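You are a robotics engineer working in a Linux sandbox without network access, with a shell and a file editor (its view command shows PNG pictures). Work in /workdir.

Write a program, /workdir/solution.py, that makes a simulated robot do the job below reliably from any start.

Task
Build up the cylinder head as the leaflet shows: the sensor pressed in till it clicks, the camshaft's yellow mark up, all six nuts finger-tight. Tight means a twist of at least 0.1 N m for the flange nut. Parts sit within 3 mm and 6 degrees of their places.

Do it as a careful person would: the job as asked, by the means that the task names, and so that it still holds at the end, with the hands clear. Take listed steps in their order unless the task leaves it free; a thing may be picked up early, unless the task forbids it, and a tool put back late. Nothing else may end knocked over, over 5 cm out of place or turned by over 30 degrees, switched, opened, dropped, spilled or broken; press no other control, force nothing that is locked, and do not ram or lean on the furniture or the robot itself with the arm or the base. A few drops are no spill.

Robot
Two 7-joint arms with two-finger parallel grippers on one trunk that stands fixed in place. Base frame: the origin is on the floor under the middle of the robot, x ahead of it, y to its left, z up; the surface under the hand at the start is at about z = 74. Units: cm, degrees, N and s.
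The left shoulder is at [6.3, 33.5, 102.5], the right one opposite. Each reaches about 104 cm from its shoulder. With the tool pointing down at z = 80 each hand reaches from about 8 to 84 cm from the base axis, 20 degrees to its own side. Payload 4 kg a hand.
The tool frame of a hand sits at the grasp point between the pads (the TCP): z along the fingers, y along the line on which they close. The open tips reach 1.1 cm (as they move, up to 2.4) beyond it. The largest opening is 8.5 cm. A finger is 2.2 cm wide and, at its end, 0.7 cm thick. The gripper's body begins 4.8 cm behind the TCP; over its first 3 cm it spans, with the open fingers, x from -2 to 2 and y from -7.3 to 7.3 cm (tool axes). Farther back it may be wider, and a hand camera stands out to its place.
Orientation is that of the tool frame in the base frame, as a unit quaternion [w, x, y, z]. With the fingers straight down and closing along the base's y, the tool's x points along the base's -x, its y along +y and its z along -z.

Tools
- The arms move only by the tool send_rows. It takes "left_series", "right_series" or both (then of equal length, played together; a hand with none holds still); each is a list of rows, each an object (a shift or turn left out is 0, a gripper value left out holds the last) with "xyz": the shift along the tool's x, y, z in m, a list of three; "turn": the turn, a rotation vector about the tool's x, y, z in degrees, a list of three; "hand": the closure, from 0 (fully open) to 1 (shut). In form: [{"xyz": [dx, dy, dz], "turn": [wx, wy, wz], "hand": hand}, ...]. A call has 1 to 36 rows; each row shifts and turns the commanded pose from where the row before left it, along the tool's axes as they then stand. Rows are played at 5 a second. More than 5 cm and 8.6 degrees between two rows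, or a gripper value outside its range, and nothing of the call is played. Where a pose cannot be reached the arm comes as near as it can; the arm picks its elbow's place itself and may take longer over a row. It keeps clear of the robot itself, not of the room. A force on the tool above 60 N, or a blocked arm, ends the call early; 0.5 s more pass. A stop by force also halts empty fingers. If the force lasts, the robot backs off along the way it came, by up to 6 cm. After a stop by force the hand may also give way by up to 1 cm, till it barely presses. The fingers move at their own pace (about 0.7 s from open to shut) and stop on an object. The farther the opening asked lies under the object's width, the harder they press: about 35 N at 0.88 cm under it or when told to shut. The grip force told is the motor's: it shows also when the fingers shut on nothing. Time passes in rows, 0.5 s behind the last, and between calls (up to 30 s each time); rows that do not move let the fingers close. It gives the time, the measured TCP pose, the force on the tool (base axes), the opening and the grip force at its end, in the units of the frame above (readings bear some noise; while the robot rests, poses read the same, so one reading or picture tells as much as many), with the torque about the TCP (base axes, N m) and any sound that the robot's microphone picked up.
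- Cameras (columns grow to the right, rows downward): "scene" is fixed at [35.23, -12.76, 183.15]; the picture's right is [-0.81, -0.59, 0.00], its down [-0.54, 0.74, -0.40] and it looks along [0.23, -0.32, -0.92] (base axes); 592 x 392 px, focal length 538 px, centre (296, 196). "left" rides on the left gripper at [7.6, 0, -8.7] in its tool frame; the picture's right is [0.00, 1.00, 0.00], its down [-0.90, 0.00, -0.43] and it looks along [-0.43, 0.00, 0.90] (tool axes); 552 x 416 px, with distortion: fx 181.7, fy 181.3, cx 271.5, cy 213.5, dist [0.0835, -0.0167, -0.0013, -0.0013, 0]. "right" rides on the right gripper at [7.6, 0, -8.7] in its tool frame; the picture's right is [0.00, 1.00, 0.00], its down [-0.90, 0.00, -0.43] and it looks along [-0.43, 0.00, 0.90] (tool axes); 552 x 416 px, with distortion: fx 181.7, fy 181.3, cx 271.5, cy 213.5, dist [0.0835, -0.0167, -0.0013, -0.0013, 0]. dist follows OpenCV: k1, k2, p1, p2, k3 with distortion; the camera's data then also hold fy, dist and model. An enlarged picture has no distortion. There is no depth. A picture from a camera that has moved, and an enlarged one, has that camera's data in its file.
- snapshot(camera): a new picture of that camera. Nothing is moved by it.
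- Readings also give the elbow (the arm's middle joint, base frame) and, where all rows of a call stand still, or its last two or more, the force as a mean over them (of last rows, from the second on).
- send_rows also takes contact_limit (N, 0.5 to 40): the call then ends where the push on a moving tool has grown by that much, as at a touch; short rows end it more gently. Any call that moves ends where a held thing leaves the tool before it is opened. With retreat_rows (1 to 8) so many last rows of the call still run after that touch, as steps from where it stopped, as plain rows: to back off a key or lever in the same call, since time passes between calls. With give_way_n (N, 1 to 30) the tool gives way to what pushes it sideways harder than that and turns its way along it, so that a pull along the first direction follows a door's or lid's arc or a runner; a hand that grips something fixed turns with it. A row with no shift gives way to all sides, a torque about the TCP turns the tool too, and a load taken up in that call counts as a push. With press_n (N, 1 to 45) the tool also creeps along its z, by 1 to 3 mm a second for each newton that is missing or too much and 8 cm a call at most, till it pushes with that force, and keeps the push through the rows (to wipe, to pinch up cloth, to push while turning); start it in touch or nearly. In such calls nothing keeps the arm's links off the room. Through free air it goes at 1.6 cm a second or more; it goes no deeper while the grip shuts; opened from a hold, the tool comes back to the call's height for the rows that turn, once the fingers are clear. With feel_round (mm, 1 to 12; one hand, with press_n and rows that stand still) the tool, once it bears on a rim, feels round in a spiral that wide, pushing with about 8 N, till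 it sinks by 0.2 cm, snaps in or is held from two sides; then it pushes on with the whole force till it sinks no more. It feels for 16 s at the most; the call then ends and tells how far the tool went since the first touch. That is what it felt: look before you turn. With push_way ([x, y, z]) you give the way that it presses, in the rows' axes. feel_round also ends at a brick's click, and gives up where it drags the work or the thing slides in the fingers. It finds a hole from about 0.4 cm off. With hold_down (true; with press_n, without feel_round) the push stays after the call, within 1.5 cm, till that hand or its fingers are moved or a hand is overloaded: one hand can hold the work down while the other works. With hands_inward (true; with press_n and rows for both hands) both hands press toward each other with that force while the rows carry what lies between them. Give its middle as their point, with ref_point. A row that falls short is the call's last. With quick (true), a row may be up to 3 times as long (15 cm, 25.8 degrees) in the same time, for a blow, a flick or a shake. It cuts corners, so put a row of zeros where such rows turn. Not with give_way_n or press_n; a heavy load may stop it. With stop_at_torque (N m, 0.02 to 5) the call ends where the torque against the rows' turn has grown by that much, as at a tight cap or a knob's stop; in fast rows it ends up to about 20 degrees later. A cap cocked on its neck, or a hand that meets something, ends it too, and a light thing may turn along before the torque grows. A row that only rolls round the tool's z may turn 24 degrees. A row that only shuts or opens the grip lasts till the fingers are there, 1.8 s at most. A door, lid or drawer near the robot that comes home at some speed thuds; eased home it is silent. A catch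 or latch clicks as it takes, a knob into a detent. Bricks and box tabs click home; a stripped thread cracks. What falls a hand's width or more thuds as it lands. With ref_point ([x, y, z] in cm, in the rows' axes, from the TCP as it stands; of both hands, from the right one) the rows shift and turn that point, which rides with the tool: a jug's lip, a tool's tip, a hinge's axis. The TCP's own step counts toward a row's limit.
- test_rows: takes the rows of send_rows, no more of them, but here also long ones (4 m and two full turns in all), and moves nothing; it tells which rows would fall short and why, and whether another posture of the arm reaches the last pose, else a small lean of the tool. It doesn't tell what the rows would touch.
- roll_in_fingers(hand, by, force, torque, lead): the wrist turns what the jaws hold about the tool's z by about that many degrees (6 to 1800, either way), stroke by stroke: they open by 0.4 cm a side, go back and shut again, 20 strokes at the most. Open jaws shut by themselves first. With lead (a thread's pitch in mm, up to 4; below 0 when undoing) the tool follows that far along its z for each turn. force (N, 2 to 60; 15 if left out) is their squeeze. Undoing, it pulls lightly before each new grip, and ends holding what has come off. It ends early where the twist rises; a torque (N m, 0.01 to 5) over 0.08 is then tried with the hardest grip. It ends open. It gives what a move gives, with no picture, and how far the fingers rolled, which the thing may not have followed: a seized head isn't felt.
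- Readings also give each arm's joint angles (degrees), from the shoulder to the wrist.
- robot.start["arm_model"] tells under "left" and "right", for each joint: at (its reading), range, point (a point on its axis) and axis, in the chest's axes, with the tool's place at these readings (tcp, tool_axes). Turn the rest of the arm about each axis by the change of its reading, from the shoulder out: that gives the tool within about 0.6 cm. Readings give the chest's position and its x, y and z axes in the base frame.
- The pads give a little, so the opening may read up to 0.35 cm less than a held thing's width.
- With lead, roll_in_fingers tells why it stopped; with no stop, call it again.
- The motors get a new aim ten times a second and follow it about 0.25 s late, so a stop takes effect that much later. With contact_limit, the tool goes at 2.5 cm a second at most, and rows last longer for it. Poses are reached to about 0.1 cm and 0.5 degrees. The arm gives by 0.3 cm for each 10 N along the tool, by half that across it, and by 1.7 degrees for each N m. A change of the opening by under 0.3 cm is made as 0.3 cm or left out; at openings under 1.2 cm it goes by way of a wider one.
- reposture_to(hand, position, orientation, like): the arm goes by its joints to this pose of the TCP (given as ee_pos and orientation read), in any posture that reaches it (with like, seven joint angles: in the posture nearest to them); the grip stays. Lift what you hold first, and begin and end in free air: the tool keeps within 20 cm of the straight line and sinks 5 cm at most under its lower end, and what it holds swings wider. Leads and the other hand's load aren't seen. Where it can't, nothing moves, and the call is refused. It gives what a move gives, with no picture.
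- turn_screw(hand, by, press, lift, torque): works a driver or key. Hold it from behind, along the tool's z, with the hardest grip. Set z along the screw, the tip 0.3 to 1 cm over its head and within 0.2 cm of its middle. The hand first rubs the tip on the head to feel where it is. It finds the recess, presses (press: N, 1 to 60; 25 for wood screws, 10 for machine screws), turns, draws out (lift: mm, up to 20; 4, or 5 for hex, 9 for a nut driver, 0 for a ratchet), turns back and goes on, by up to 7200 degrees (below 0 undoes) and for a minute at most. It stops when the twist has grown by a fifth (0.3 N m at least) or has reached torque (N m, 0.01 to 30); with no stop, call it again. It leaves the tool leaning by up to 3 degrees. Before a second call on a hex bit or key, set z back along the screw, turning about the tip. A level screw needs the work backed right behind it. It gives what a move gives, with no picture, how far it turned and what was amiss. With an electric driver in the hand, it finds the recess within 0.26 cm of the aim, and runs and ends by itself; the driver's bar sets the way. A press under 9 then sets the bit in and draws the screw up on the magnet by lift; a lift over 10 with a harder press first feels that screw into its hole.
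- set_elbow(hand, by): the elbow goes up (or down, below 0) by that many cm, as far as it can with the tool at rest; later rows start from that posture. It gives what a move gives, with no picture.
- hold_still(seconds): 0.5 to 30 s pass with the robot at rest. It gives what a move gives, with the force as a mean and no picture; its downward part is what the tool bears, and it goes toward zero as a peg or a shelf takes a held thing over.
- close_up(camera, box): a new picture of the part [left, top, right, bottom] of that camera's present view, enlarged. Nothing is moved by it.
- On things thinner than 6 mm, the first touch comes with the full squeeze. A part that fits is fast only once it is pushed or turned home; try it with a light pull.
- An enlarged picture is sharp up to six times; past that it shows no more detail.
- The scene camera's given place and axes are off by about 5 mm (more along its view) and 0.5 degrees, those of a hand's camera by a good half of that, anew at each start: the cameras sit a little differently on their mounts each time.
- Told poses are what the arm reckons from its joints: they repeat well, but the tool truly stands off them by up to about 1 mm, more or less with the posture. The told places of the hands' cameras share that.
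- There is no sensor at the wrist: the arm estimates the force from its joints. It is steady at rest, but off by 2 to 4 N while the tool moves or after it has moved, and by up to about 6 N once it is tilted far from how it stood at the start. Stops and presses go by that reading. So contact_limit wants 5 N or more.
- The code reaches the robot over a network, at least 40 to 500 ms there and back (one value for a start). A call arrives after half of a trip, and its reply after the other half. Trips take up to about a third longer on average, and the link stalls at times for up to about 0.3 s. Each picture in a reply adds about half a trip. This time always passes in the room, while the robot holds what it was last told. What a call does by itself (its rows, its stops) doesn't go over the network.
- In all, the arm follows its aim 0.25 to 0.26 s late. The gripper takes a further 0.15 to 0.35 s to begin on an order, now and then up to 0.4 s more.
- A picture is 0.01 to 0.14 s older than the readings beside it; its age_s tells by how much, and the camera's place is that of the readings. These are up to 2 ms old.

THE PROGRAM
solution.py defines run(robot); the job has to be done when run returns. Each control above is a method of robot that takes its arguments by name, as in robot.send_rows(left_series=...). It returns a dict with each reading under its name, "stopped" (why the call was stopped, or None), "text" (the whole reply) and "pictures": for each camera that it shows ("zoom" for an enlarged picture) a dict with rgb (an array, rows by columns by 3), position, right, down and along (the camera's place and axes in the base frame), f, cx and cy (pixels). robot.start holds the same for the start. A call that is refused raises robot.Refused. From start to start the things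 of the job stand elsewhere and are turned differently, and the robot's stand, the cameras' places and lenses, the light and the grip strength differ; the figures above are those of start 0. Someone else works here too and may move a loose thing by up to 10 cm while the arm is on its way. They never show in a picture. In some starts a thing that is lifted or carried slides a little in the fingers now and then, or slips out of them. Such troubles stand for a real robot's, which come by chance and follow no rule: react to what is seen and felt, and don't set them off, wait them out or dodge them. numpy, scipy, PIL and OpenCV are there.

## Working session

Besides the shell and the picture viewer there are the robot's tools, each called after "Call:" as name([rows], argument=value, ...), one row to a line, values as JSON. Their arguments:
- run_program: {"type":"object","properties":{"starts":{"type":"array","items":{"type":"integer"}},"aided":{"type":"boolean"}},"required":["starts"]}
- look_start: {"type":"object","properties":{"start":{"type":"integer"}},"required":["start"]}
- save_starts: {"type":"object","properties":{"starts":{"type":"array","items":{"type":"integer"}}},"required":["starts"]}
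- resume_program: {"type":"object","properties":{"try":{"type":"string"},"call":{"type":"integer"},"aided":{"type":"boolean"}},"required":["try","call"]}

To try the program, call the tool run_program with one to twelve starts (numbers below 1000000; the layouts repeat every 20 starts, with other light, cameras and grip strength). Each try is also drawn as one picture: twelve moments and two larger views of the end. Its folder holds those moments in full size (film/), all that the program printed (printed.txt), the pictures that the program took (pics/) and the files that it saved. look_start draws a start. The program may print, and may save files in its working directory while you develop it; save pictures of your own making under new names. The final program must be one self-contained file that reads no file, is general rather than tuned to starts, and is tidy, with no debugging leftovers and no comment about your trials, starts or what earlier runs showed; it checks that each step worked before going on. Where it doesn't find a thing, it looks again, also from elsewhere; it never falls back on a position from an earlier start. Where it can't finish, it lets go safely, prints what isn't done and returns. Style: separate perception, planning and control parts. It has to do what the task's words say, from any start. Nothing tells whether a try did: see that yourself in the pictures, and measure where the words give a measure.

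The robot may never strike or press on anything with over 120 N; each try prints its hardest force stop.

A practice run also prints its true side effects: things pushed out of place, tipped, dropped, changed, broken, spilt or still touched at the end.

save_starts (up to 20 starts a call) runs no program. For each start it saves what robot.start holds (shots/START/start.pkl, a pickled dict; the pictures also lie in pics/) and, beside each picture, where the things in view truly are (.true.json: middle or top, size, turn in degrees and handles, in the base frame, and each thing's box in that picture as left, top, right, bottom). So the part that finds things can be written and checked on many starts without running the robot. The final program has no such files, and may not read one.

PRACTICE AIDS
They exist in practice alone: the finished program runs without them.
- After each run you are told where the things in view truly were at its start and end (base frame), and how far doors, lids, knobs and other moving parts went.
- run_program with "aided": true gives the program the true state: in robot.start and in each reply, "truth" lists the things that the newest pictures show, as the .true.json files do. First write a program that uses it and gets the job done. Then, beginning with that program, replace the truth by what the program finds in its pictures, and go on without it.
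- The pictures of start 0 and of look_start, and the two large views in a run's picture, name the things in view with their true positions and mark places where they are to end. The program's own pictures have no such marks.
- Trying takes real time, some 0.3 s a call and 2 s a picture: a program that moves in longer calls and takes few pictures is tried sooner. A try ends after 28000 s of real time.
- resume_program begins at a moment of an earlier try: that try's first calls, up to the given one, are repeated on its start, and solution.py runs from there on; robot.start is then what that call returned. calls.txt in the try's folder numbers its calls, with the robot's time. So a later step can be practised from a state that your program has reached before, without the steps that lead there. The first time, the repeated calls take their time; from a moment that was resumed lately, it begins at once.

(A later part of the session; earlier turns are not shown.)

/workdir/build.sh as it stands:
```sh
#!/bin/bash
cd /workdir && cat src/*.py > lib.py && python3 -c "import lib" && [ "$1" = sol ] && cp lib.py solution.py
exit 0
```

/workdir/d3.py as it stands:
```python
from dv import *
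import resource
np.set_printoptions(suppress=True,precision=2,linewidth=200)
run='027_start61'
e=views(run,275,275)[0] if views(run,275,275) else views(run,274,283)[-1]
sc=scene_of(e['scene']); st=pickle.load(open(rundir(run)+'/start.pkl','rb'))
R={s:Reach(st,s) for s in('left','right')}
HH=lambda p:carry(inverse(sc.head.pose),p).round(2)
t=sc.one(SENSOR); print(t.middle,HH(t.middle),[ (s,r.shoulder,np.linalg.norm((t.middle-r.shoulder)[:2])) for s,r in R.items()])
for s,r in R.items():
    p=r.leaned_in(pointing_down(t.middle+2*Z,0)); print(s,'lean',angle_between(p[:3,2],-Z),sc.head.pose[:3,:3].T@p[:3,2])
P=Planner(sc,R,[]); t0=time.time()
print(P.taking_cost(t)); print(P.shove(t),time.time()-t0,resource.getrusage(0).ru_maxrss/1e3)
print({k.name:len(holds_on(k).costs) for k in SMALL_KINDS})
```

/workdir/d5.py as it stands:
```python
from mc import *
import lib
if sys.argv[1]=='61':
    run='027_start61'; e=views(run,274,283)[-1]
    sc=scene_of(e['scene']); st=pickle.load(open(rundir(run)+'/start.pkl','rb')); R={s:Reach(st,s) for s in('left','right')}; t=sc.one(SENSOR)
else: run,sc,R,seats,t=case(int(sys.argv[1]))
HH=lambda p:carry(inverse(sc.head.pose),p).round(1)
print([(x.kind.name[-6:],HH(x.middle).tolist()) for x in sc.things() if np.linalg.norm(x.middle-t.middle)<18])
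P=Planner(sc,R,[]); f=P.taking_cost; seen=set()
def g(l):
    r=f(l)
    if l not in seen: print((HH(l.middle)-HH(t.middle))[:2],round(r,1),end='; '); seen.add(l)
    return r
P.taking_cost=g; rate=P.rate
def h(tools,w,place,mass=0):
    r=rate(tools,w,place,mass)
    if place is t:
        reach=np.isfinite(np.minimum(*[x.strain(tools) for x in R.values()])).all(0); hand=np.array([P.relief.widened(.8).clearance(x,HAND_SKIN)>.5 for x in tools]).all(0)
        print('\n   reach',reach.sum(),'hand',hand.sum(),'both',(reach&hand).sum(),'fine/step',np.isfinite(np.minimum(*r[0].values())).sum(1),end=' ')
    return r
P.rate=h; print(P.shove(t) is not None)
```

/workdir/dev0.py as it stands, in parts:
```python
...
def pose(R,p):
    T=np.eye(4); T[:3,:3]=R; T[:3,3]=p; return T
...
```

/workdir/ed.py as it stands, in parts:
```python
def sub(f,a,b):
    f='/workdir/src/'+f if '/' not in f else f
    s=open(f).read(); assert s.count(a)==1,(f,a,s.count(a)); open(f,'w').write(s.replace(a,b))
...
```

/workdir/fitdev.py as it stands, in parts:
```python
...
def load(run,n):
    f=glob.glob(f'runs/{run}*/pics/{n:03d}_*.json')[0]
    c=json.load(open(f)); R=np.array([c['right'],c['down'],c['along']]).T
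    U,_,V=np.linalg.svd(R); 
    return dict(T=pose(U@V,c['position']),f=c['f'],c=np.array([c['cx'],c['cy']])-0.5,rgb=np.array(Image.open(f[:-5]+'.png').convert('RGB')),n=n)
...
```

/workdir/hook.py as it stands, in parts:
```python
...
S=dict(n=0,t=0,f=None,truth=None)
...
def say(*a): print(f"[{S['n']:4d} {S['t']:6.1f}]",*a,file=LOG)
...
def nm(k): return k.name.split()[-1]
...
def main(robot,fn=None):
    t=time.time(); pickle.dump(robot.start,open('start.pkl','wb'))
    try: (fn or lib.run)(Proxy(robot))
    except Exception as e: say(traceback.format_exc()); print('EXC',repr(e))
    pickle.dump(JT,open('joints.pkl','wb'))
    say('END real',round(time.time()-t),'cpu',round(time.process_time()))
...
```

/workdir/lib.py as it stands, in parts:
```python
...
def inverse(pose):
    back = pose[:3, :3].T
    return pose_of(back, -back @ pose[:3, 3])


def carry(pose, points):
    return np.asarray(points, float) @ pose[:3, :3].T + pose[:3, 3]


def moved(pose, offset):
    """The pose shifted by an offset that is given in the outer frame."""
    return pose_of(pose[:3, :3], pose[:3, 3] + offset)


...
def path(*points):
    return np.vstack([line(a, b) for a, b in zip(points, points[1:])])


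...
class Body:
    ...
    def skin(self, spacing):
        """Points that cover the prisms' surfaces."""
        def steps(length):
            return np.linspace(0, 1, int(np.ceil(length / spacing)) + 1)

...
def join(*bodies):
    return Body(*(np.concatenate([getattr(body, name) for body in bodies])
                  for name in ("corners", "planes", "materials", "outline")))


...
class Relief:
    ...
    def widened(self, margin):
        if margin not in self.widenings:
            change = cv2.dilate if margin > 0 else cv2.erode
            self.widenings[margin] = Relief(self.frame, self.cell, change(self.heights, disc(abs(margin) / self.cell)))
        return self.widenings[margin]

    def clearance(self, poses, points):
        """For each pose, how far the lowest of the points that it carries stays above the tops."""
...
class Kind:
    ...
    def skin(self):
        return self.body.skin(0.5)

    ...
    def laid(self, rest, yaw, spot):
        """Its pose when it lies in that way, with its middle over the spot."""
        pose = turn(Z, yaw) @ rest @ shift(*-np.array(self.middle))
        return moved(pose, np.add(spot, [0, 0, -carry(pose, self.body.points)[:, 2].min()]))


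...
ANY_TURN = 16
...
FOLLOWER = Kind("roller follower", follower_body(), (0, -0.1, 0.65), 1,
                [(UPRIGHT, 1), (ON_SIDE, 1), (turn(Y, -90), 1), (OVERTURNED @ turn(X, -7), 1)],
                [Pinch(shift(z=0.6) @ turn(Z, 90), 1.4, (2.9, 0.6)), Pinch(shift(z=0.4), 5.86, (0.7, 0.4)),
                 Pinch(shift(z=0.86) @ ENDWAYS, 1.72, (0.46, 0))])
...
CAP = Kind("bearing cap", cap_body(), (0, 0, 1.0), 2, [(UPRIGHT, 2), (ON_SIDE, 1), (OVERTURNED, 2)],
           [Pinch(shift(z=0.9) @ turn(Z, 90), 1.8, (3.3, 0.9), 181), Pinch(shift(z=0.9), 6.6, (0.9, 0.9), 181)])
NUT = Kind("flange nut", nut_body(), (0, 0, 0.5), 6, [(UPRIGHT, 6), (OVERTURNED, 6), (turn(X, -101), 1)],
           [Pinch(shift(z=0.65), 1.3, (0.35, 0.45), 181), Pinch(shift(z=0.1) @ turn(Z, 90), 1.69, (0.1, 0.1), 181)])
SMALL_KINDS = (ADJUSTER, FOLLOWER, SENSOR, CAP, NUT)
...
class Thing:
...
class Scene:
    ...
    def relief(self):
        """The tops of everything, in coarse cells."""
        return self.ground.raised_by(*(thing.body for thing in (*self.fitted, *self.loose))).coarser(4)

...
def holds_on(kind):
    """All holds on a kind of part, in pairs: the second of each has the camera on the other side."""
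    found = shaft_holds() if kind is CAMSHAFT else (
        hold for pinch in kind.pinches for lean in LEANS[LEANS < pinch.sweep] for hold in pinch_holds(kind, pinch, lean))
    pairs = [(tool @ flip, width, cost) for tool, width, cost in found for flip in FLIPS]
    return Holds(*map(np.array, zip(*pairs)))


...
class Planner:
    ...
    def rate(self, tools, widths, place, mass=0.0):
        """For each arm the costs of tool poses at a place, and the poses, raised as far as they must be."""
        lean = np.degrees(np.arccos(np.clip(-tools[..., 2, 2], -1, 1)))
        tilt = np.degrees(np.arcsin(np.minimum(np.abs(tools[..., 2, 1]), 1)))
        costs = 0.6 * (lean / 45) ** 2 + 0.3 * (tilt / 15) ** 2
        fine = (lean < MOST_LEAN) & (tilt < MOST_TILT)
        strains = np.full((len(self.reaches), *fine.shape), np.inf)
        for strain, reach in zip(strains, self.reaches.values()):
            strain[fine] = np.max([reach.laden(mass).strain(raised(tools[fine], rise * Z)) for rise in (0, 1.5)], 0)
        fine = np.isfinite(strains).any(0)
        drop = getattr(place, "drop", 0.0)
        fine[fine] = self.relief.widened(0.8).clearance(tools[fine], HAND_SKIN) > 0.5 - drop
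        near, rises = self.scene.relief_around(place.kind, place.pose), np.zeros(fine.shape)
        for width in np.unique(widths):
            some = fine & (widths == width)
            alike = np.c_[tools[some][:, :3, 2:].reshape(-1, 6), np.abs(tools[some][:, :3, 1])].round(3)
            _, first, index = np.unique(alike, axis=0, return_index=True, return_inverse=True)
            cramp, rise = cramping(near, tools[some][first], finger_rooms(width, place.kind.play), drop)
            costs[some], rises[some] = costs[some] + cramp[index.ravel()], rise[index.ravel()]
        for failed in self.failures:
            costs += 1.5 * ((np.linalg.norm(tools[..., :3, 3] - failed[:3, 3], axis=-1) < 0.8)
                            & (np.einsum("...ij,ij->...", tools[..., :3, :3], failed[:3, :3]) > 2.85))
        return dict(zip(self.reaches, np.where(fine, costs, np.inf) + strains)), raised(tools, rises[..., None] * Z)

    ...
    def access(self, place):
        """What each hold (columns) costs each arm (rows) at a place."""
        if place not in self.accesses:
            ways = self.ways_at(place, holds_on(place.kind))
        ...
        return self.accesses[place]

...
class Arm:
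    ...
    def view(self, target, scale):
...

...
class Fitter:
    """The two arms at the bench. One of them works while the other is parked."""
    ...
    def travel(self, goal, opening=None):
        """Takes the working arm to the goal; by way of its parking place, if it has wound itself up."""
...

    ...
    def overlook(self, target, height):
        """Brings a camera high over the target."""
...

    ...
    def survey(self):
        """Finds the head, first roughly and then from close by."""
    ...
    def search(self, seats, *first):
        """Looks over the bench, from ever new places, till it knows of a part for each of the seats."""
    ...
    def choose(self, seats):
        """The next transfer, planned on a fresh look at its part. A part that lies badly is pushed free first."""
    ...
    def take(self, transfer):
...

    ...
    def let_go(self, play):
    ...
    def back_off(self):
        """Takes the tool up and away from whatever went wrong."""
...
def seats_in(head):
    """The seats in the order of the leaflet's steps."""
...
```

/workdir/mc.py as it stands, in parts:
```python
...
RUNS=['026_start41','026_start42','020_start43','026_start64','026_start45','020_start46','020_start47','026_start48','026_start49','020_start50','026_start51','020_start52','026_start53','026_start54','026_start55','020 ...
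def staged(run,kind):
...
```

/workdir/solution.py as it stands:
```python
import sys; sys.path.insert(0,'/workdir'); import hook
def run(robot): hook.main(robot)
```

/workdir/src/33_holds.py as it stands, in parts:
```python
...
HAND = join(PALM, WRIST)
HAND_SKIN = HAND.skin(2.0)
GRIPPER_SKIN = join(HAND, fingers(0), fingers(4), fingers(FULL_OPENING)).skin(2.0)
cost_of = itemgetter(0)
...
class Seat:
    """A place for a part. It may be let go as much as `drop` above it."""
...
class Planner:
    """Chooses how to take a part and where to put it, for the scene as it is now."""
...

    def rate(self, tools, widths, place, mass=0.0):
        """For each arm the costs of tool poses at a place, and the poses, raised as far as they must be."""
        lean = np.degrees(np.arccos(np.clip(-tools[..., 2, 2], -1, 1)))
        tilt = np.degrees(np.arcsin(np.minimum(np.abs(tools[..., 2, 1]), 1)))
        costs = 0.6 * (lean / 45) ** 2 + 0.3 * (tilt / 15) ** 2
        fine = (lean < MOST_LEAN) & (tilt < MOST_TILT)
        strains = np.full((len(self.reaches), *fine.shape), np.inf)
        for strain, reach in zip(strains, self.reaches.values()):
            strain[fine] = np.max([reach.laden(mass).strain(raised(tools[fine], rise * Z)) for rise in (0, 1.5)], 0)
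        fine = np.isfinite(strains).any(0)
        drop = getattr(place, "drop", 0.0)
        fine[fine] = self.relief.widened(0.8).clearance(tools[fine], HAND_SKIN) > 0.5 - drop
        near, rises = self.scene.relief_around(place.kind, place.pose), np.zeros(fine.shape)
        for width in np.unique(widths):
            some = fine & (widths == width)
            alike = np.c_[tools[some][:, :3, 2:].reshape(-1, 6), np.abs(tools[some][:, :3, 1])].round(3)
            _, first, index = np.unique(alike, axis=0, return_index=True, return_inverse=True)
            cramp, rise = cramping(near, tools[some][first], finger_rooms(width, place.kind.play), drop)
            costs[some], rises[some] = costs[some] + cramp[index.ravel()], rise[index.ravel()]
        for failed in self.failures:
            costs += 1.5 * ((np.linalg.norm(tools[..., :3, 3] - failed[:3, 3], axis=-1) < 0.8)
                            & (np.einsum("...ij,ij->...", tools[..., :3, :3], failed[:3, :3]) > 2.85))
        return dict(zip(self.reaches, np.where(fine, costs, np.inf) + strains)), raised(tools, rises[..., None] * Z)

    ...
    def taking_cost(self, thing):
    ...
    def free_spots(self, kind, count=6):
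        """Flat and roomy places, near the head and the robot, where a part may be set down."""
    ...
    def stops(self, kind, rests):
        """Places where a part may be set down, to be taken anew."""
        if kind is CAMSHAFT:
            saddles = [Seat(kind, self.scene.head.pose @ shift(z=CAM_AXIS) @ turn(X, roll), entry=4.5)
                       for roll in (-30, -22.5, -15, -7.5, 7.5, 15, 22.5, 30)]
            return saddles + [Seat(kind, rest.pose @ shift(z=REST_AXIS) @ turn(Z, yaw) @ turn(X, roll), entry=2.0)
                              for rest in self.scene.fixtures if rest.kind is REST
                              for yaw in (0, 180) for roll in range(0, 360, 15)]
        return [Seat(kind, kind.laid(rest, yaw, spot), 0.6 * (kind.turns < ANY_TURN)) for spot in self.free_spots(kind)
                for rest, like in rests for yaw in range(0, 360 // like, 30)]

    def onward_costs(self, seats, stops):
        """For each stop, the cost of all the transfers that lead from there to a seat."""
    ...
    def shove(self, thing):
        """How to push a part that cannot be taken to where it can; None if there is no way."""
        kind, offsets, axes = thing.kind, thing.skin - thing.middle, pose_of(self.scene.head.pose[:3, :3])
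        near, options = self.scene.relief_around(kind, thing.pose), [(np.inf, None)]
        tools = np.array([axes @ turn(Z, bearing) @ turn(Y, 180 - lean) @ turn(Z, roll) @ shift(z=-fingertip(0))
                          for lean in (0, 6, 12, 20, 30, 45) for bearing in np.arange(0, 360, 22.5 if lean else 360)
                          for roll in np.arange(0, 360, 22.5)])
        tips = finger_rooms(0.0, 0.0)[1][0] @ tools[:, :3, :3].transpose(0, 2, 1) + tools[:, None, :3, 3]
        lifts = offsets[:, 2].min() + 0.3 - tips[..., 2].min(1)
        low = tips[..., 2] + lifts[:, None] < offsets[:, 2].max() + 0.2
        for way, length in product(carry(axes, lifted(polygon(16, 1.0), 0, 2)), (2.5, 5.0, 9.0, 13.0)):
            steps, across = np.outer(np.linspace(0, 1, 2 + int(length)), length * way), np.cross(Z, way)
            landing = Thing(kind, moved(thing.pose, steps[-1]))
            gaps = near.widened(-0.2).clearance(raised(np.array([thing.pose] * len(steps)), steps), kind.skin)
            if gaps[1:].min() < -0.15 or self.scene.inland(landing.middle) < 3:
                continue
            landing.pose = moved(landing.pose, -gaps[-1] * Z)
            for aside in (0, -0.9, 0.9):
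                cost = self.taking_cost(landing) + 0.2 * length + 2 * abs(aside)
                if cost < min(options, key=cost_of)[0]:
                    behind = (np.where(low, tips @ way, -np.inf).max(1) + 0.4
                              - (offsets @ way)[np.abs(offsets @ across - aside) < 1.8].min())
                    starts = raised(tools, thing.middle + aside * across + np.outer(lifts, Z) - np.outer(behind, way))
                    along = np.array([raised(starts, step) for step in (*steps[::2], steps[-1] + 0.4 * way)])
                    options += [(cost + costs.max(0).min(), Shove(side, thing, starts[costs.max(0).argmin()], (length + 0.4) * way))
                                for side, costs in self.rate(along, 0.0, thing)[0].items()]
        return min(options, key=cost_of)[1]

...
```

```bash
cd /workdir && export OMP_NUM_THREADS=1 OPENBLAS_NUM_THREADS=1 && for m in 0.4 0.01; do sed "s/self.relief.widened(0.8).clearance(tools\[fine\], HAND_SKIN)/self.relief.widened($m).clearance(tools[fine], HAND_SKIN)/" -i lib.py; echo margin $m; (python3 -u mc.py h0 201 243 664 690 > /tmp/a0 2>&1 &  python3 -u mc.py h1 201 243 664 690 > /tmp/a1 2>&1; wait); cat /tmp/a0 /tmp/a1 | cut -c1-200; python3 d5.py 61 | tail -1 | cut -c1-200; ./build.sh; done; for c in 243 690 201; do python3 d5.py $c | cut -c1-420 | head -7; done
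```

```text
margin 0.4
201 42 ange nut [7.4 8.8 0.5] up [0. 0. 1.] yaw 7 cost inf far 76 [-5.4  0.   0. ] 3
664 45 ring cap [45.2 22.9  0.8] up [-0.  0. -1.] yaw 75 cost inf far 98 None 3
n 2 shove 2 bad 1
243 64 sensor [10.1 -9.8  0.9] up [-1.  0.  0.] yaw -14 cost inf far 57 None 1
690 51 ange nut [ 4.4 10.4  0.8] up [ 0.  -1.  -0.2] yaw -180 cost inf far 76 None 1
n 2 shove 2 bad 2
   reach 524 hand 237 both 0 fine/step [0 0 0 0 0 0 0] False
margin 0.01
201 42 ange nut [7.4 8.8 0.5] up [0. 0. 1.] yaw 7 cost inf far 76 [-5.4  0.   0. ] 3
664 45 ring cap [45.2 22.9  0.8] up [-0.  0. -1.] yaw 75 cost inf far 98 None 3
n 2 shove 2 bad 1
243 64 sensor [10.1 -9.8  0.9] up [-1.  0.  0.] yaw -14 cost inf far 57 None 1
690 51 ange nut [ 4.4 10.4  0.8] up [ 0.  -1.  -0.2] yaw -180 cost inf far 76 [-5.   2.1  0. ] 1
n 2 shove 2 bad 1
   reach 524 hand 237 both 0 fine/step [0 0 0 0 0 0 0] True
[('r head', [0.0, -0.0, 0.0]), ('t rest', [22.9, -0.1, -0.0]), ('juster', [-3.5, -2.2, 6.7]), ('juster', [3.5, -2.2, 6.7]), ('juster', [7.0, -2.2, 6.7]), ('llower', [3.5, -0.1, 8.9]), ('llower', [7.0, -0.1, 8.9]), ('mshaft', [14.3, -2.3, 2.7]), ('ge nut', [27.0, -14.9, 0.5]), ('ge nut', [7.1, -13.1, 0.5]), ('sensor', [10.1, -9.8, 0.9])]
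[-2.3  0.9] inf; [-2.5  0. ] inf; [-5.  0.] 3.7; 
   reach 1088 hand 394 both 378 fine/step [  0   0   4 211 235] 
   reach 1089 hand 289 both 276 fine/step [  0   0   7 137 155] 
   reach 1111 hand 608 both 563 fine/step [  0   0   0 210 274] [-9.  0.] 1.8; 
   reach 1056 hand 362 both 341 fine/step [  0   0  49 235 369 396 398] 
   reach 1041 hand 258 both 246 fine/step [  0   0  44 155 220 259 264] 
[('r head', [0.0, 0.0, 0.0]), ('juster', [-7.0, -2.2, 6.7]), ('juster', [-3.5, -2.2, 6.7]), ('juster', [3.5, -2.2, 6.7]), ('juster', [7.0, -2.2, 6.7]), ('llower', [-7.0, -0.1, 8.9]), ('llower', [-3.5, -0.1, 8.9]), ('llower', [3.5, -0.1, 8.9]), ('llower', [7.0, -0.1, 8.9]), ('sensor', [8.8, 4.6, 9.4]), ('mshaft', [-2.5, 0.0, 11.3]), ('ng cap', [0.0, 0.0, 12.3]), ('ng cap', [10.5, 0.0, 12.3]), ('ge nut', [4.4, 10.4, 0.
[2.5 0. ] inf; [5. 0.] inf; [9. 0.] 2.3; 
   reach 343 hand 375 both 0 fine/step [ 7  4  0  0  8 25 38] 
   reach 398 hand 280 both 0 fine/step [ 1  1  0  0  3  8 14] 
   reach 302 hand 525 both 2 fine/step [12  8  3 11 28 44 55] [13.  0.] 5.5; 
   reach 321 hand 374 both 0 fine/step [  7   4   0   1   9  33  91 187 218] 
   reach 363 hand 273 both 0 fine/step [  1   1   0   0   3  11  48 166 187] 
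[('r head', [-0.0, 0.0, 0.0]), ('t rest', [24.2, 6.6, 0.0]), ('juster', [-3.5, -2.2, 6.7]), ('juster', [3.5, -2.2, 6.7]), ('juster', [7.0, -2.2, 6.7]), ('llower', [-3.5, -0.1, 8.9]), ('llower', [3.5, -0.1, 8.9]), ('llower', [7.0, -0.1, 8.9]), ('sensor', [8.8, 4.6, 9.4]), ('mshaft', [-2.5, 0.0, 11.3]), ('ng cap', [-0.0, 0.0, 12.3]), ('ng cap', [10.5, 0.0, 12.3]), ('ge nut', [7.4, 8.8, 0.5])]
[2.5 0. ] inf; [5. 0.] inf; [9. 0.] 1.8; 
   reach 382 hand 179 both 0 fine/step [ 0  0  0  2 21 77 91] 
   reach 443 hand 132 both 0 fine/step [0 0 0 0 0 0 0] 
   reach 357 hand 249 both 0 fine/step [  1   0   3  12  36 108 122] [2.3 1. ] inf; [4.6 1.9] 2.0; 
   reach 424 hand 189 both 0 fine/step [ 0  0  0  5 11] 
   reach 491 hand 128 both 0 fine/step [0 0 0 2 5] 
```

```bash
cd /workdir && export OMP_NUM_THREADS=1 OPENBLAS_NUM_THREADS=1 && python3 - <<'E'
from ed import *
sub('33_holds.py','HAND_SKIN = HAND.skin(2.0)\n','HAND_SKINS = {0.8: HAND.skin(2.0), 0.1: HAND.skin(0.9)}     # for a wide and for a narrow margin round it\n')
sub('33_holds.py','def rate(self, tools, widths, place, mass=0.0):','def rate(self, tools, widths, place, mass=0.0, margin=0.8):')
sub('33_holds.py','self.relief.widened(0.8).clearance(tools[fine], HAND_SKIN)','self.relief.widened(margin).clearance(tools[fine], HAND_SKINS[margin])')
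sub('33_holds.py','''            for aside in (0, -0.9, 0.9):
                cost = self.taking_cost(landing) + 0.2 * length + 2 * abs(aside)
''','''            for margin, aside in product(HAND_SKINS, (0, -0.9, 0.9)):
                cost = self.taking_cost(landing) + 0.2 * length + 2 * abs(aside) + 1 / margin
''')
sub('33_holds.py','self.rate(along, 0.0, thing)[0]','self.rate(along, 0.0, thing, margin=margin)[0]')
E
./build.sh;  (python3 -u mc.py h0 201 243 664 690 > /tmp/a0 2>&1 &  python3 -u mc.py h1 201 243 664 690 > /tmp/a1 2>&1; wait); cat /tmp/a0 /tmp/a1 | cut -c1-200; python3 d3.py | tail -2 | tr '\n' ' '| cut -c1-100
cat > mc2.py <<'E'
"""every rest of every kind at a random open place: is there a chain of transfers to a seat?"""
from mc import *
for i in range(int(sys.argv[1][1:]),20,2):
    run=RUNS[i]; out=[]
    for kind in SMALL_KINDS:
        sc,R,seats=staged(run,kind); sc.loose=[t for t in sc.loose if t.kind is not kind]; P=Planner(sc,R,[])
        stops=P.stops(kind,kind.rests); cost=P.onward_costs(seats,stops)
        up=np.array([s.pose[2,:3] for s in stops]); r=[]
        for rest,_ in kind.rests:
            m=np.linalg.norm(up-rest[2,:3],axis=1)<.01; r.append(f"{np.median(cost[m]):.0f}/{cost[m].max():.0f}")
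        out.append(kind.name[-6:]+' '+' '.join(r))
    print(i,' | '.join(out),flush=True)
E
time timeout 560 ./both.sh mc2.py
```

```text
201 42 ange nut [7.4 8.8 0.5] up [0. 0. 1.] yaw 7 cost inf far 76 [-13.4   0.    0. ] 6
664 45 ring cap [45.2 22.9  0.8] up [-0.  0. -1.] yaw 75 cost inf far 98 None 5
n 2 shove 2 bad 1
243 64 sensor [10.1 -9.8  0.9] up [-1.  0.  0.] yaw -14 cost inf far 57 None 2
690 51 ange nut [ 4.4 10.4  0.8] up [ 0.  -1.  -0.2] yaw -180 cost inf far 76 [-5.   2.1  0. ] 2
n 2 shove 2 bad 1
       [ 0.  ,  0.  ,  0.  ,  1.  ]]), push=array([0.01, 9.4 , 0.  ])) 7.163983106613159 164.748 {'l
0 juster 4/4 8/11 | llower 4/7 10/13 10/13 15/18 | sensor 5/6 9/10 | ng cap 3/3 5/8 10/12 | ge nut 3/3 inf/inf inf/inf
2 juster 4/4 8/11 | llower 4/4 10/13 10/13 15/17 | sensor 5/6 9/10 | ng cap 3/3 5/8 10/12 | ge nut 3/3 inf/inf inf/inf
4 juster 4/4 10/11 | llower 4/4 10/13 10/13 15/17 | sensor 3/3 6/8 | ng cap 3/3 5/8 10/13 | ge nut 3/3 inf/inf inf/inf
6 juster 4/4 9/11 | llower 4/4 10/13 10/13 15/18 | sensor 3/3 6/8 | ng cap 3/3 5/8 10/13 | ge nut 3/3 inf/inf inf/inf
8 juster 4/4 9/11 | llower 4/4 10/13 10/13 15/17 | sensor 3/3 8/8 | ng cap 3/3 5/8 10/13 | ge nut 3/3 inf/inf inf/inf
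10 juster 4/4 8/11 | llower 4/7 10/13 10/13 15/17 | sensor 5/6 9/10 | ng cap 3/3 5/8 10/12 | ge nut 3/3 inf/inf inf/inf
12 juster 4/4 8/11 | llower 4/4 10/13 10/13 15/17 | sensor 5/6 9/10 | ng cap 3/3 5/8 10/12 | ge nut 3/3 inf/inf inf/inf
14 juster 4/4 8/11 | llower 4/4 10/13 10/13 15/17 | sensor 6/6 9/10 | ng cap 3/3 5/8 10/12 | ge nut 3/3 inf/inf inf/inf
16 juster 4/4 8/11 | llower 4/7 11/13 11/13 15/18 | sensor 3/4 9/10 | ng cap 3/3 5/8 10/12 | ge nut 3/3 inf/inf inf/inf
18 juster 4/4 8/11 | llower 4/4 10/13 10/13 15/17 | sensor 5/6 9/11 | ng cap 3/3 5/8 10/12 | ge nut 3/3 inf/inf inf/inf
1 juster 4/4 8/10 | llower 4/4 10/13 10/12 15/17 | sensor 3/4 8/10 | ng cap 3/3 5/8 10/12 | ge nut 3/3 inf/inf inf/inf
3 juster 4/4 8/11 | llower 4/5 10/13 10/13 15/18 | sensor 4/4 9/10 | ng cap 3/3 5/8 10/12 | ge nut 3/3 inf/inf inf/inf
5 juster 4/4 8/11 | llower 4/6 10/13 10/13 15/17 | sensor 3/4 8/10 | ng cap 3/3 5/8 10/12 | ge nut 3/3 inf/inf inf/inf
7 juster 4/4 9/11 | llower 4/4 10/13 10/13 15/18 | sensor 3/3 8/9 | ng cap 3/3 6/8 10/13 | ge nut 3/3 inf/inf inf/inf
9 juster 4/4 10/11 | llower 4/4 10/13 10/13 15/18 | sensor 3/3 8/8 | ng cap 3/3 5/8 10/13 | ge nut 3/3 inf/inf inf/inf
11 juster 4/4 7/11 | llower 4/4 10/13 10/13 15/17 | sensor 5/6 8/10 | ng cap 3/3 5/8 10/12 | ge nut 3/3 inf/inf inf/inf
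13 juster 4/4 11/11 | llower 4/4 12/13 12/13 15/18 | sensor 3/3 8/8 | ng cap 3/3 5/8 10/13 | ge nut 3/3 inf/inf inf/inf
15 juster 4/4 9/10 | llower 4/4 10/13 10/13 15/17 | sensor 3/3 6/8 | ng cap 3/3 5/8 10/13 | ge nut 3/3 inf/inf inf/inf
17 juster 4/4 8/11 | llower 4/7 10/13 10/13 15/17 | sensor 6/6 9/10 | ng cap 3/3 5/8 10/12 | ge nut 3/3 inf/inf inf/inf
19 juster 4/4 9/11 | llower 4/4 10/13 10/13 15/17 | sensor 3/3 8/8 | ng cap 3/3 5/8 10/13 | ge nut 3/3 inf/inf inf/inf
real	6m17.227s
user	12m25.386s
sys	0m1.117s
```

```bash
cd /workdir && export OMP_NUM_THREADS=1 OPENBLAS_NUM_THREADS=1 && grep -n "^def nut_body" -A10 src/10_models.py; cat > d6.py <<'E'
from mc import *
kind=NUT
sc,R,seats=staged(RUNS[3],kind); sc.loose=[t for t in sc.loose if t.kind is not kind]; P=Planner(sc,R,[])
H=holds_on(kind); stops=P.stops(kind,kind.rests); up=np.array([s.pose[2,:3] for s in stops])
ang=np.round(np.degrees(np.arctan2(np.where(H.widths<1.5,H.tools[:,0,2],H.tools[:,1,2]),-H.tools[:,2,2]))).astype(int)
for w in np.unique(H.widths): print(w,'all',sorted(set(ang[H.widths==w].tolist())))
for rest,_ in kind.rests:
    m=np.flatnonzero(np.linalg.norm(up-rest[2,:3],axis=1)<.01)
    for name,f in (('put',lambda s:s),('take',lambda s:Thing(kind,s.pose))):
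        c=np.min([P.access(f(stops[i])).min(0) for i in m],0)+H.costs
        for w in np.unique(H.widths): print(rest[2,:3],name,w,{a:round(float(c[(H.widths==w)&(ang==a)].min()),1) for a in sorted(set(ang[np.isfinite(c)&(H.widths==w)].tolist()))})
E
python3 d6.py | cut -c1-330
```

```text
308:def nut_body():
309-    flats, top = polygon(6, 0.74), polygon(6, 0.705)
310-    return join(cylinder("brass", 0.845, 0, 0.19), prism("brass", top, 0.19, 1.1).plain()).with_edges(
311-        loop(flats, 0.19), *map(line, lifted(flats, 0.19, 2), lifted(flats, 1.05, 2)), loop(top, 1.1),
312-        ring(0.43, 0), ring(0.46, 1.1))
313-
314-
315-# --- The gripper, in the tool frame.
316-
317-FULL_OPENING = 8.52
318-PAD_LENGTH, PAD_HALF_WIDTH = 3.75, 1.1
1.3 all [0, 8, 15, 30, 45, 60, 75, 83, 90, 98, 105]
1.7 all [0, 8, 15, 30, 45, 60, 75, 83, 90, 98, 105, 120, 135, 150, 165, 173, 180]
[0. 0. 1.] put 1.3 {0: 1.1, 8: 1.1, 15: 1.2, 30: 1.5, 45: 1.9, 60: 2.7}
[0. 0. 1.] put 1.7 {0: 2.5, 8: 2.7, 15: 2.8, 30: 3.2, 45: 3.7, 60: 4.6}
[0. 0. 1.] take 1.3 {0: 1.1, 8: 1.1, 15: 1.2, 30: 1.5, 45: 1.9, 60: 2.7}
[0. 0. 1.] take 1.7 {}
[-0.  0. -1.] put 1.3 {}
[-0.  0. -1.] put 1.7 {120: 3.3, 135: 2.6, 150: 2.3, 165: 2.0, 173: 1.9, 180: 1.8}
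[-0.  0. -1.] take 1.3 {}
[-0.  0. -1.] take 1.7 {120: 3.3, 135: 2.6, 150: 2.3, 165: 2.0, 173: 1.9, 180: 1.8}
[ 0.  -1.  -0.2] put 1.3 {83: 7.8, 90: 4.1, 98: 3.6, 105: 3.4}
[ 0.  -1.  -0.2] put 1.7 {45: 3.3, 60: 2.6, 75: 2.3, 83: 2.1, 90: 2.0, 98: 1.9, 105: 1.9, 120: 2.1, 135: 2.4, 150: 2.8}
[ 0.  -1.  -0.2] take 1.3 {}
[ 0.  -1.  -0.2] take 1.7 {45: 3.4, 60: 2.6, 75: 2.3, 83: 2.2, 90: 2.0, 98: 1.9, 105: 1.9, 120: 2.2, 135: 2.5, 150: 2.9}
```

```bash
cd /workdir && export OMP_NUM_THREADS=1 OPENBLAS_NUM_THREADS=1 && cat > d6.py <<'E'
from mc import *
kind=NUT
sc,R,seats=staged(RUNS[3],kind); sc.loose=[t for t in sc.loose if t.kind is not kind]; P=Planner(sc,R,[])
H=holds_on(kind); stops=P.stops(kind,kind.rests); up=np.array([s.pose[2,:3] for s in stops])
cost=P.onward_costs(seats,stops)
for rest,_ in kind.rests:
    m=np.flatnonzero(np.linalg.norm(up-rest[2,:3],axis=1)<.01); print(rest[2,:3],cost[m][:26])
    for name,f in (('put',lambda s:s),('take',lambda s:Thing(kind,s.pose))):
        c=np.min([P.access(f(stops[i])).min(0) for i in m],0)+H.costs; k=np.isfinite(c)&(H.widths>1.5)
        lean=np.degrees(np.arctan2(H.tools[:,1,2],-H.tools[:,2,2]))
        print('  ',name,sorted({(int(round(lean[i])),*(inverse(H.tools[i])@[0,0,.1,1])[[0,2]].round(2).tolist()) for i in np.flatnonzero(k) if 40<lean[i]<65 or 115<lean[i]<140 and i%2==0 })[:14])
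E
python3 d6.py | cut -c1-400
```

```text
[0. 0. 1.] [3.1 3.1 3.1 3.1 3.2 3.1 3.1 3.1 3.1 3.1 3.1 3.1]
   put [(45, -0.5, 2.11), (45, -0.5, 2.25), (45, 0.5, 2.11), (45, 0.5, 2.25), (60, -0.5, 1.93), (60, -0.5, 2.1), (60, -0.5, 2.24)]
   take []
[-0.  0. -1.] [inf inf inf inf inf inf inf inf inf inf inf inf]
   put [(120, -0.5, 0.58), (120, -0.5, 0.98), (120, -0.5, 1.38), (120, -0.5, 1.67), (120, -0.5, 1.68), (120, -0.5, 1.93), (120, -0.5, 2.1), (120, -0.5, 2.2), (120, -0.5, 2.24), (120, -0.0, 1.38), (120, 0.0, 1.68), (120, 0.0, 1.93), (120, -0.0, 2.03), (120, 0.0, 2.1)]
   take [(120, -0.5, 1.38), (120, -0.5, 1.67), (120, -0.5, 1.68), (120, -0.5, 1.93), (120, -0.5, 2.1), (120, -0.5, 2.2), (120, -0.5, 2.24), (120, 0.0, 2.24), (135, -0.5, 1.69), (135, -0.5, 1.76), (135, -0.5, 1.94), (135, -0.5, 2.11), (135, -0.5, 2.25), (135, 0.0, 2.11)]
[ 0.  -1.  -0.2] [inf inf inf inf inf inf inf inf inf inf inf inf inf inf inf inf inf inf inf inf inf inf inf inf inf inf]
   put [(45, -0.5, 0.99), (45, -0.5, 1.39), (45, -0.5, 1.69), (45, -0.5, 1.94), (45, -0.5, 1.99), (45, -0.5, 2.11), (45, -0.5, 2.25), (45, 0.0, 1.39), (45, 0.0, 1.69), (45, 0.0, 1.94), (45, -0.0, 2.11), (45, 0.0, 2.25), (45, 0.5, 2.11), (45, 0.5, 2.25)]
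   take [(45, -0.5, 1.69), (45, -0.5, 1.94), (45, -0.5, 1.99), (45, -0.5, 2.11), (45, -0.5, 2.25), (60, -0.5, 1.93), (60, -0.5, 1.97), (60, -0.5, 2.1), (60, -0.5, 2.24), (60, -0.0, 2.24), (60, 0.5, 1.93), (60, 0.5, 1.97), (60, 0.5, 2.1), (60, 0.5, 2.24)]
```

```bash
cd /workdir && export OMP_NUM_THREADS=1 OPENBLAS_NUM_THREADS=1 && cat > d6.py <<'E'
from mc import *
kind=NUT
sc,R,seats=staged(RUNS[3],kind); sc.loose=[t for t in sc.loose if t.kind is not kind]; P=Planner(sc,R,[])
H=holds_on(kind); stops=P.stops(kind,kind.rests); up=np.array([s.pose[2,:3] for s in stops])
lean=np.degrees(np.arctan2(H.tools[:,1,2],-H.tools[:,2,2]))
for rest,_ in kind.rests:
    m=np.flatnonzero(np.linalg.norm(up-rest[2,:3],axis=1)<.01); print(rest[2,:3])
    for name,f in (('put',lambda s:s),('take',lambda s:Thing(kind,s.pose))):
        c=np.min([P.access(f(stops[i])).min(0) for i in m],0)+H.costs; k=np.isfinite(c)&(H.widths>1.5)
        for flip in (0,1): print('  ',name,flip,sorted({int(round(lean[i])) for i in np.flatnonzero(k) if i%2==flip}))
E
python3 d6.py | cut -c1-400
```

```text
[0. 0. 1.]
   put 0 [0, 8, 15, 30, 45]
   put 1 [0, 8, 15, 30, 45, 60]
   take 0 []
   take 1 []
[-0.  0. -1.]
   put 0 [120, 135, 150, 165, 173, 180]
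   put 1 [135, 150, 165, 173, 180]
   take 0 [120, 135, 150, 165, 173, 180]
   take 1 [135, 150, 165, 173, 180]
[ 0.  -1.  -0.2]
   put 0 [45, 60, 75, 83, 90, 98, 105, 120, 135, 150]
   put 1 [60, 75, 83, 90, 98, 105, 120, 135, 150]
   take 0 [45, 60, 75, 83, 90, 98, 105, 120, 135, 150]
   take 1 [60, 75, 83, 90, 98, 105, 120, 135, 150]
```

```bash
cd /workdir && export OMP_NUM_THREADS=1 OPENBLAS_NUM_THREADS=1 && python3 - <<'E'
from ed import *
sub('33_holds.py','''        return [Seat(kind, kind.laid(rest, yaw, spot), 0.6 * (kind.turns < ANY_TURN)) for spot in self.free_spots(kind)
''','''        drop = {NUT: 1.5, CAP: 0.6, FOLLOWER: 0.6}.get(kind, 0.0)
        return [Seat(kind, kind.laid(rest, yaw, spot), drop) for spot in self.free_spots(kind)
''')
E
./build.sh; cat > d6.py <<'E'
from mc import *
kind=NUT
sc,R,seats=staged(RUNS[3],kind); sc.loose=[t for t in sc.loose if t.kind is not kind]; P=Planner(sc,R,[])
stops=P.stops(kind,kind.rests); up=np.array([s.pose[2,:3] for s in stops]); cost=P.onward_costs(seats,stops)
for rest,_ in kind.rests: print(rest[2,:3],cost[np.linalg.norm(up-rest[2,:3],axis=1)<.01][:24])
E
python3 d6.py; cp -r src src_v6
cat > drops.py <<'E'
import sys; sys.path.insert(0,'/workdir'); import hook
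from hook import *
def go(robot):
    f=Fitter(robot); f.survey(); steps=seats_in(f.scene.head.pose); sc=f.scene
    f.search([s for st in steps for s in st]); rng=np.random.default_rng(int(abs(sc.head.pose[1,3])*1000))
    def shots():
        for x in (-5.5,5.5):
            p=carry(sc.head.pose,(x,0,7)); f.overlook(p,22); f.arm.view(p,30)
        say('TRUTH',[(t['name'][-6:],H(t['centre']),t['tilt']) for t in S['truth'] if abs(H(t['centre'])[0])<17 and abs(H(t['centre'])[1])<9])
    shots()
    for i in rng.permutation([0,1,5,5,4,0,1])[:6]:
        try:
            t=f.choose(steps[i])
            if t.seat not in steps[i]: continue
            f.take(t); a=f.arm; goal=moved(t.goal,carry(sc.head.pose,(rng.uniform(-11,11),rng.uniform(-5,5),16.5))-t.goal[:3,3])
            f.travel(goal@inverse(a.load.pose)); say('DROP',nm(a.load.kind),H(goal[:3,3])); f.let_go(2); shots()
        except Trouble: f.back_off()
def run(robot): hook.main(robot,go)
E
cp drops.py solution.py
```

```text
[0. 0. 1.] [3.1 3.1 3.1 3.1 3.2 3.1 3.1 3.1 3.1 3.1 3.1 3.1]
[-0.  0. -1.] [16.3 16.4 16.5 16.4 16.4 16.4 16.4 16.4 16.4 16.6 16.4 16.6]
[ 0.  -1.  -0.2] [14.7 14.5 10.6 11.3 11.8 11.  14.7 14.5 14.6 14.8 14.6 14.6 14.7 10.8 10.7 11.9 11.2 10.8 14.7 14.5 14.6 14.9 14.6 14.6]
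```

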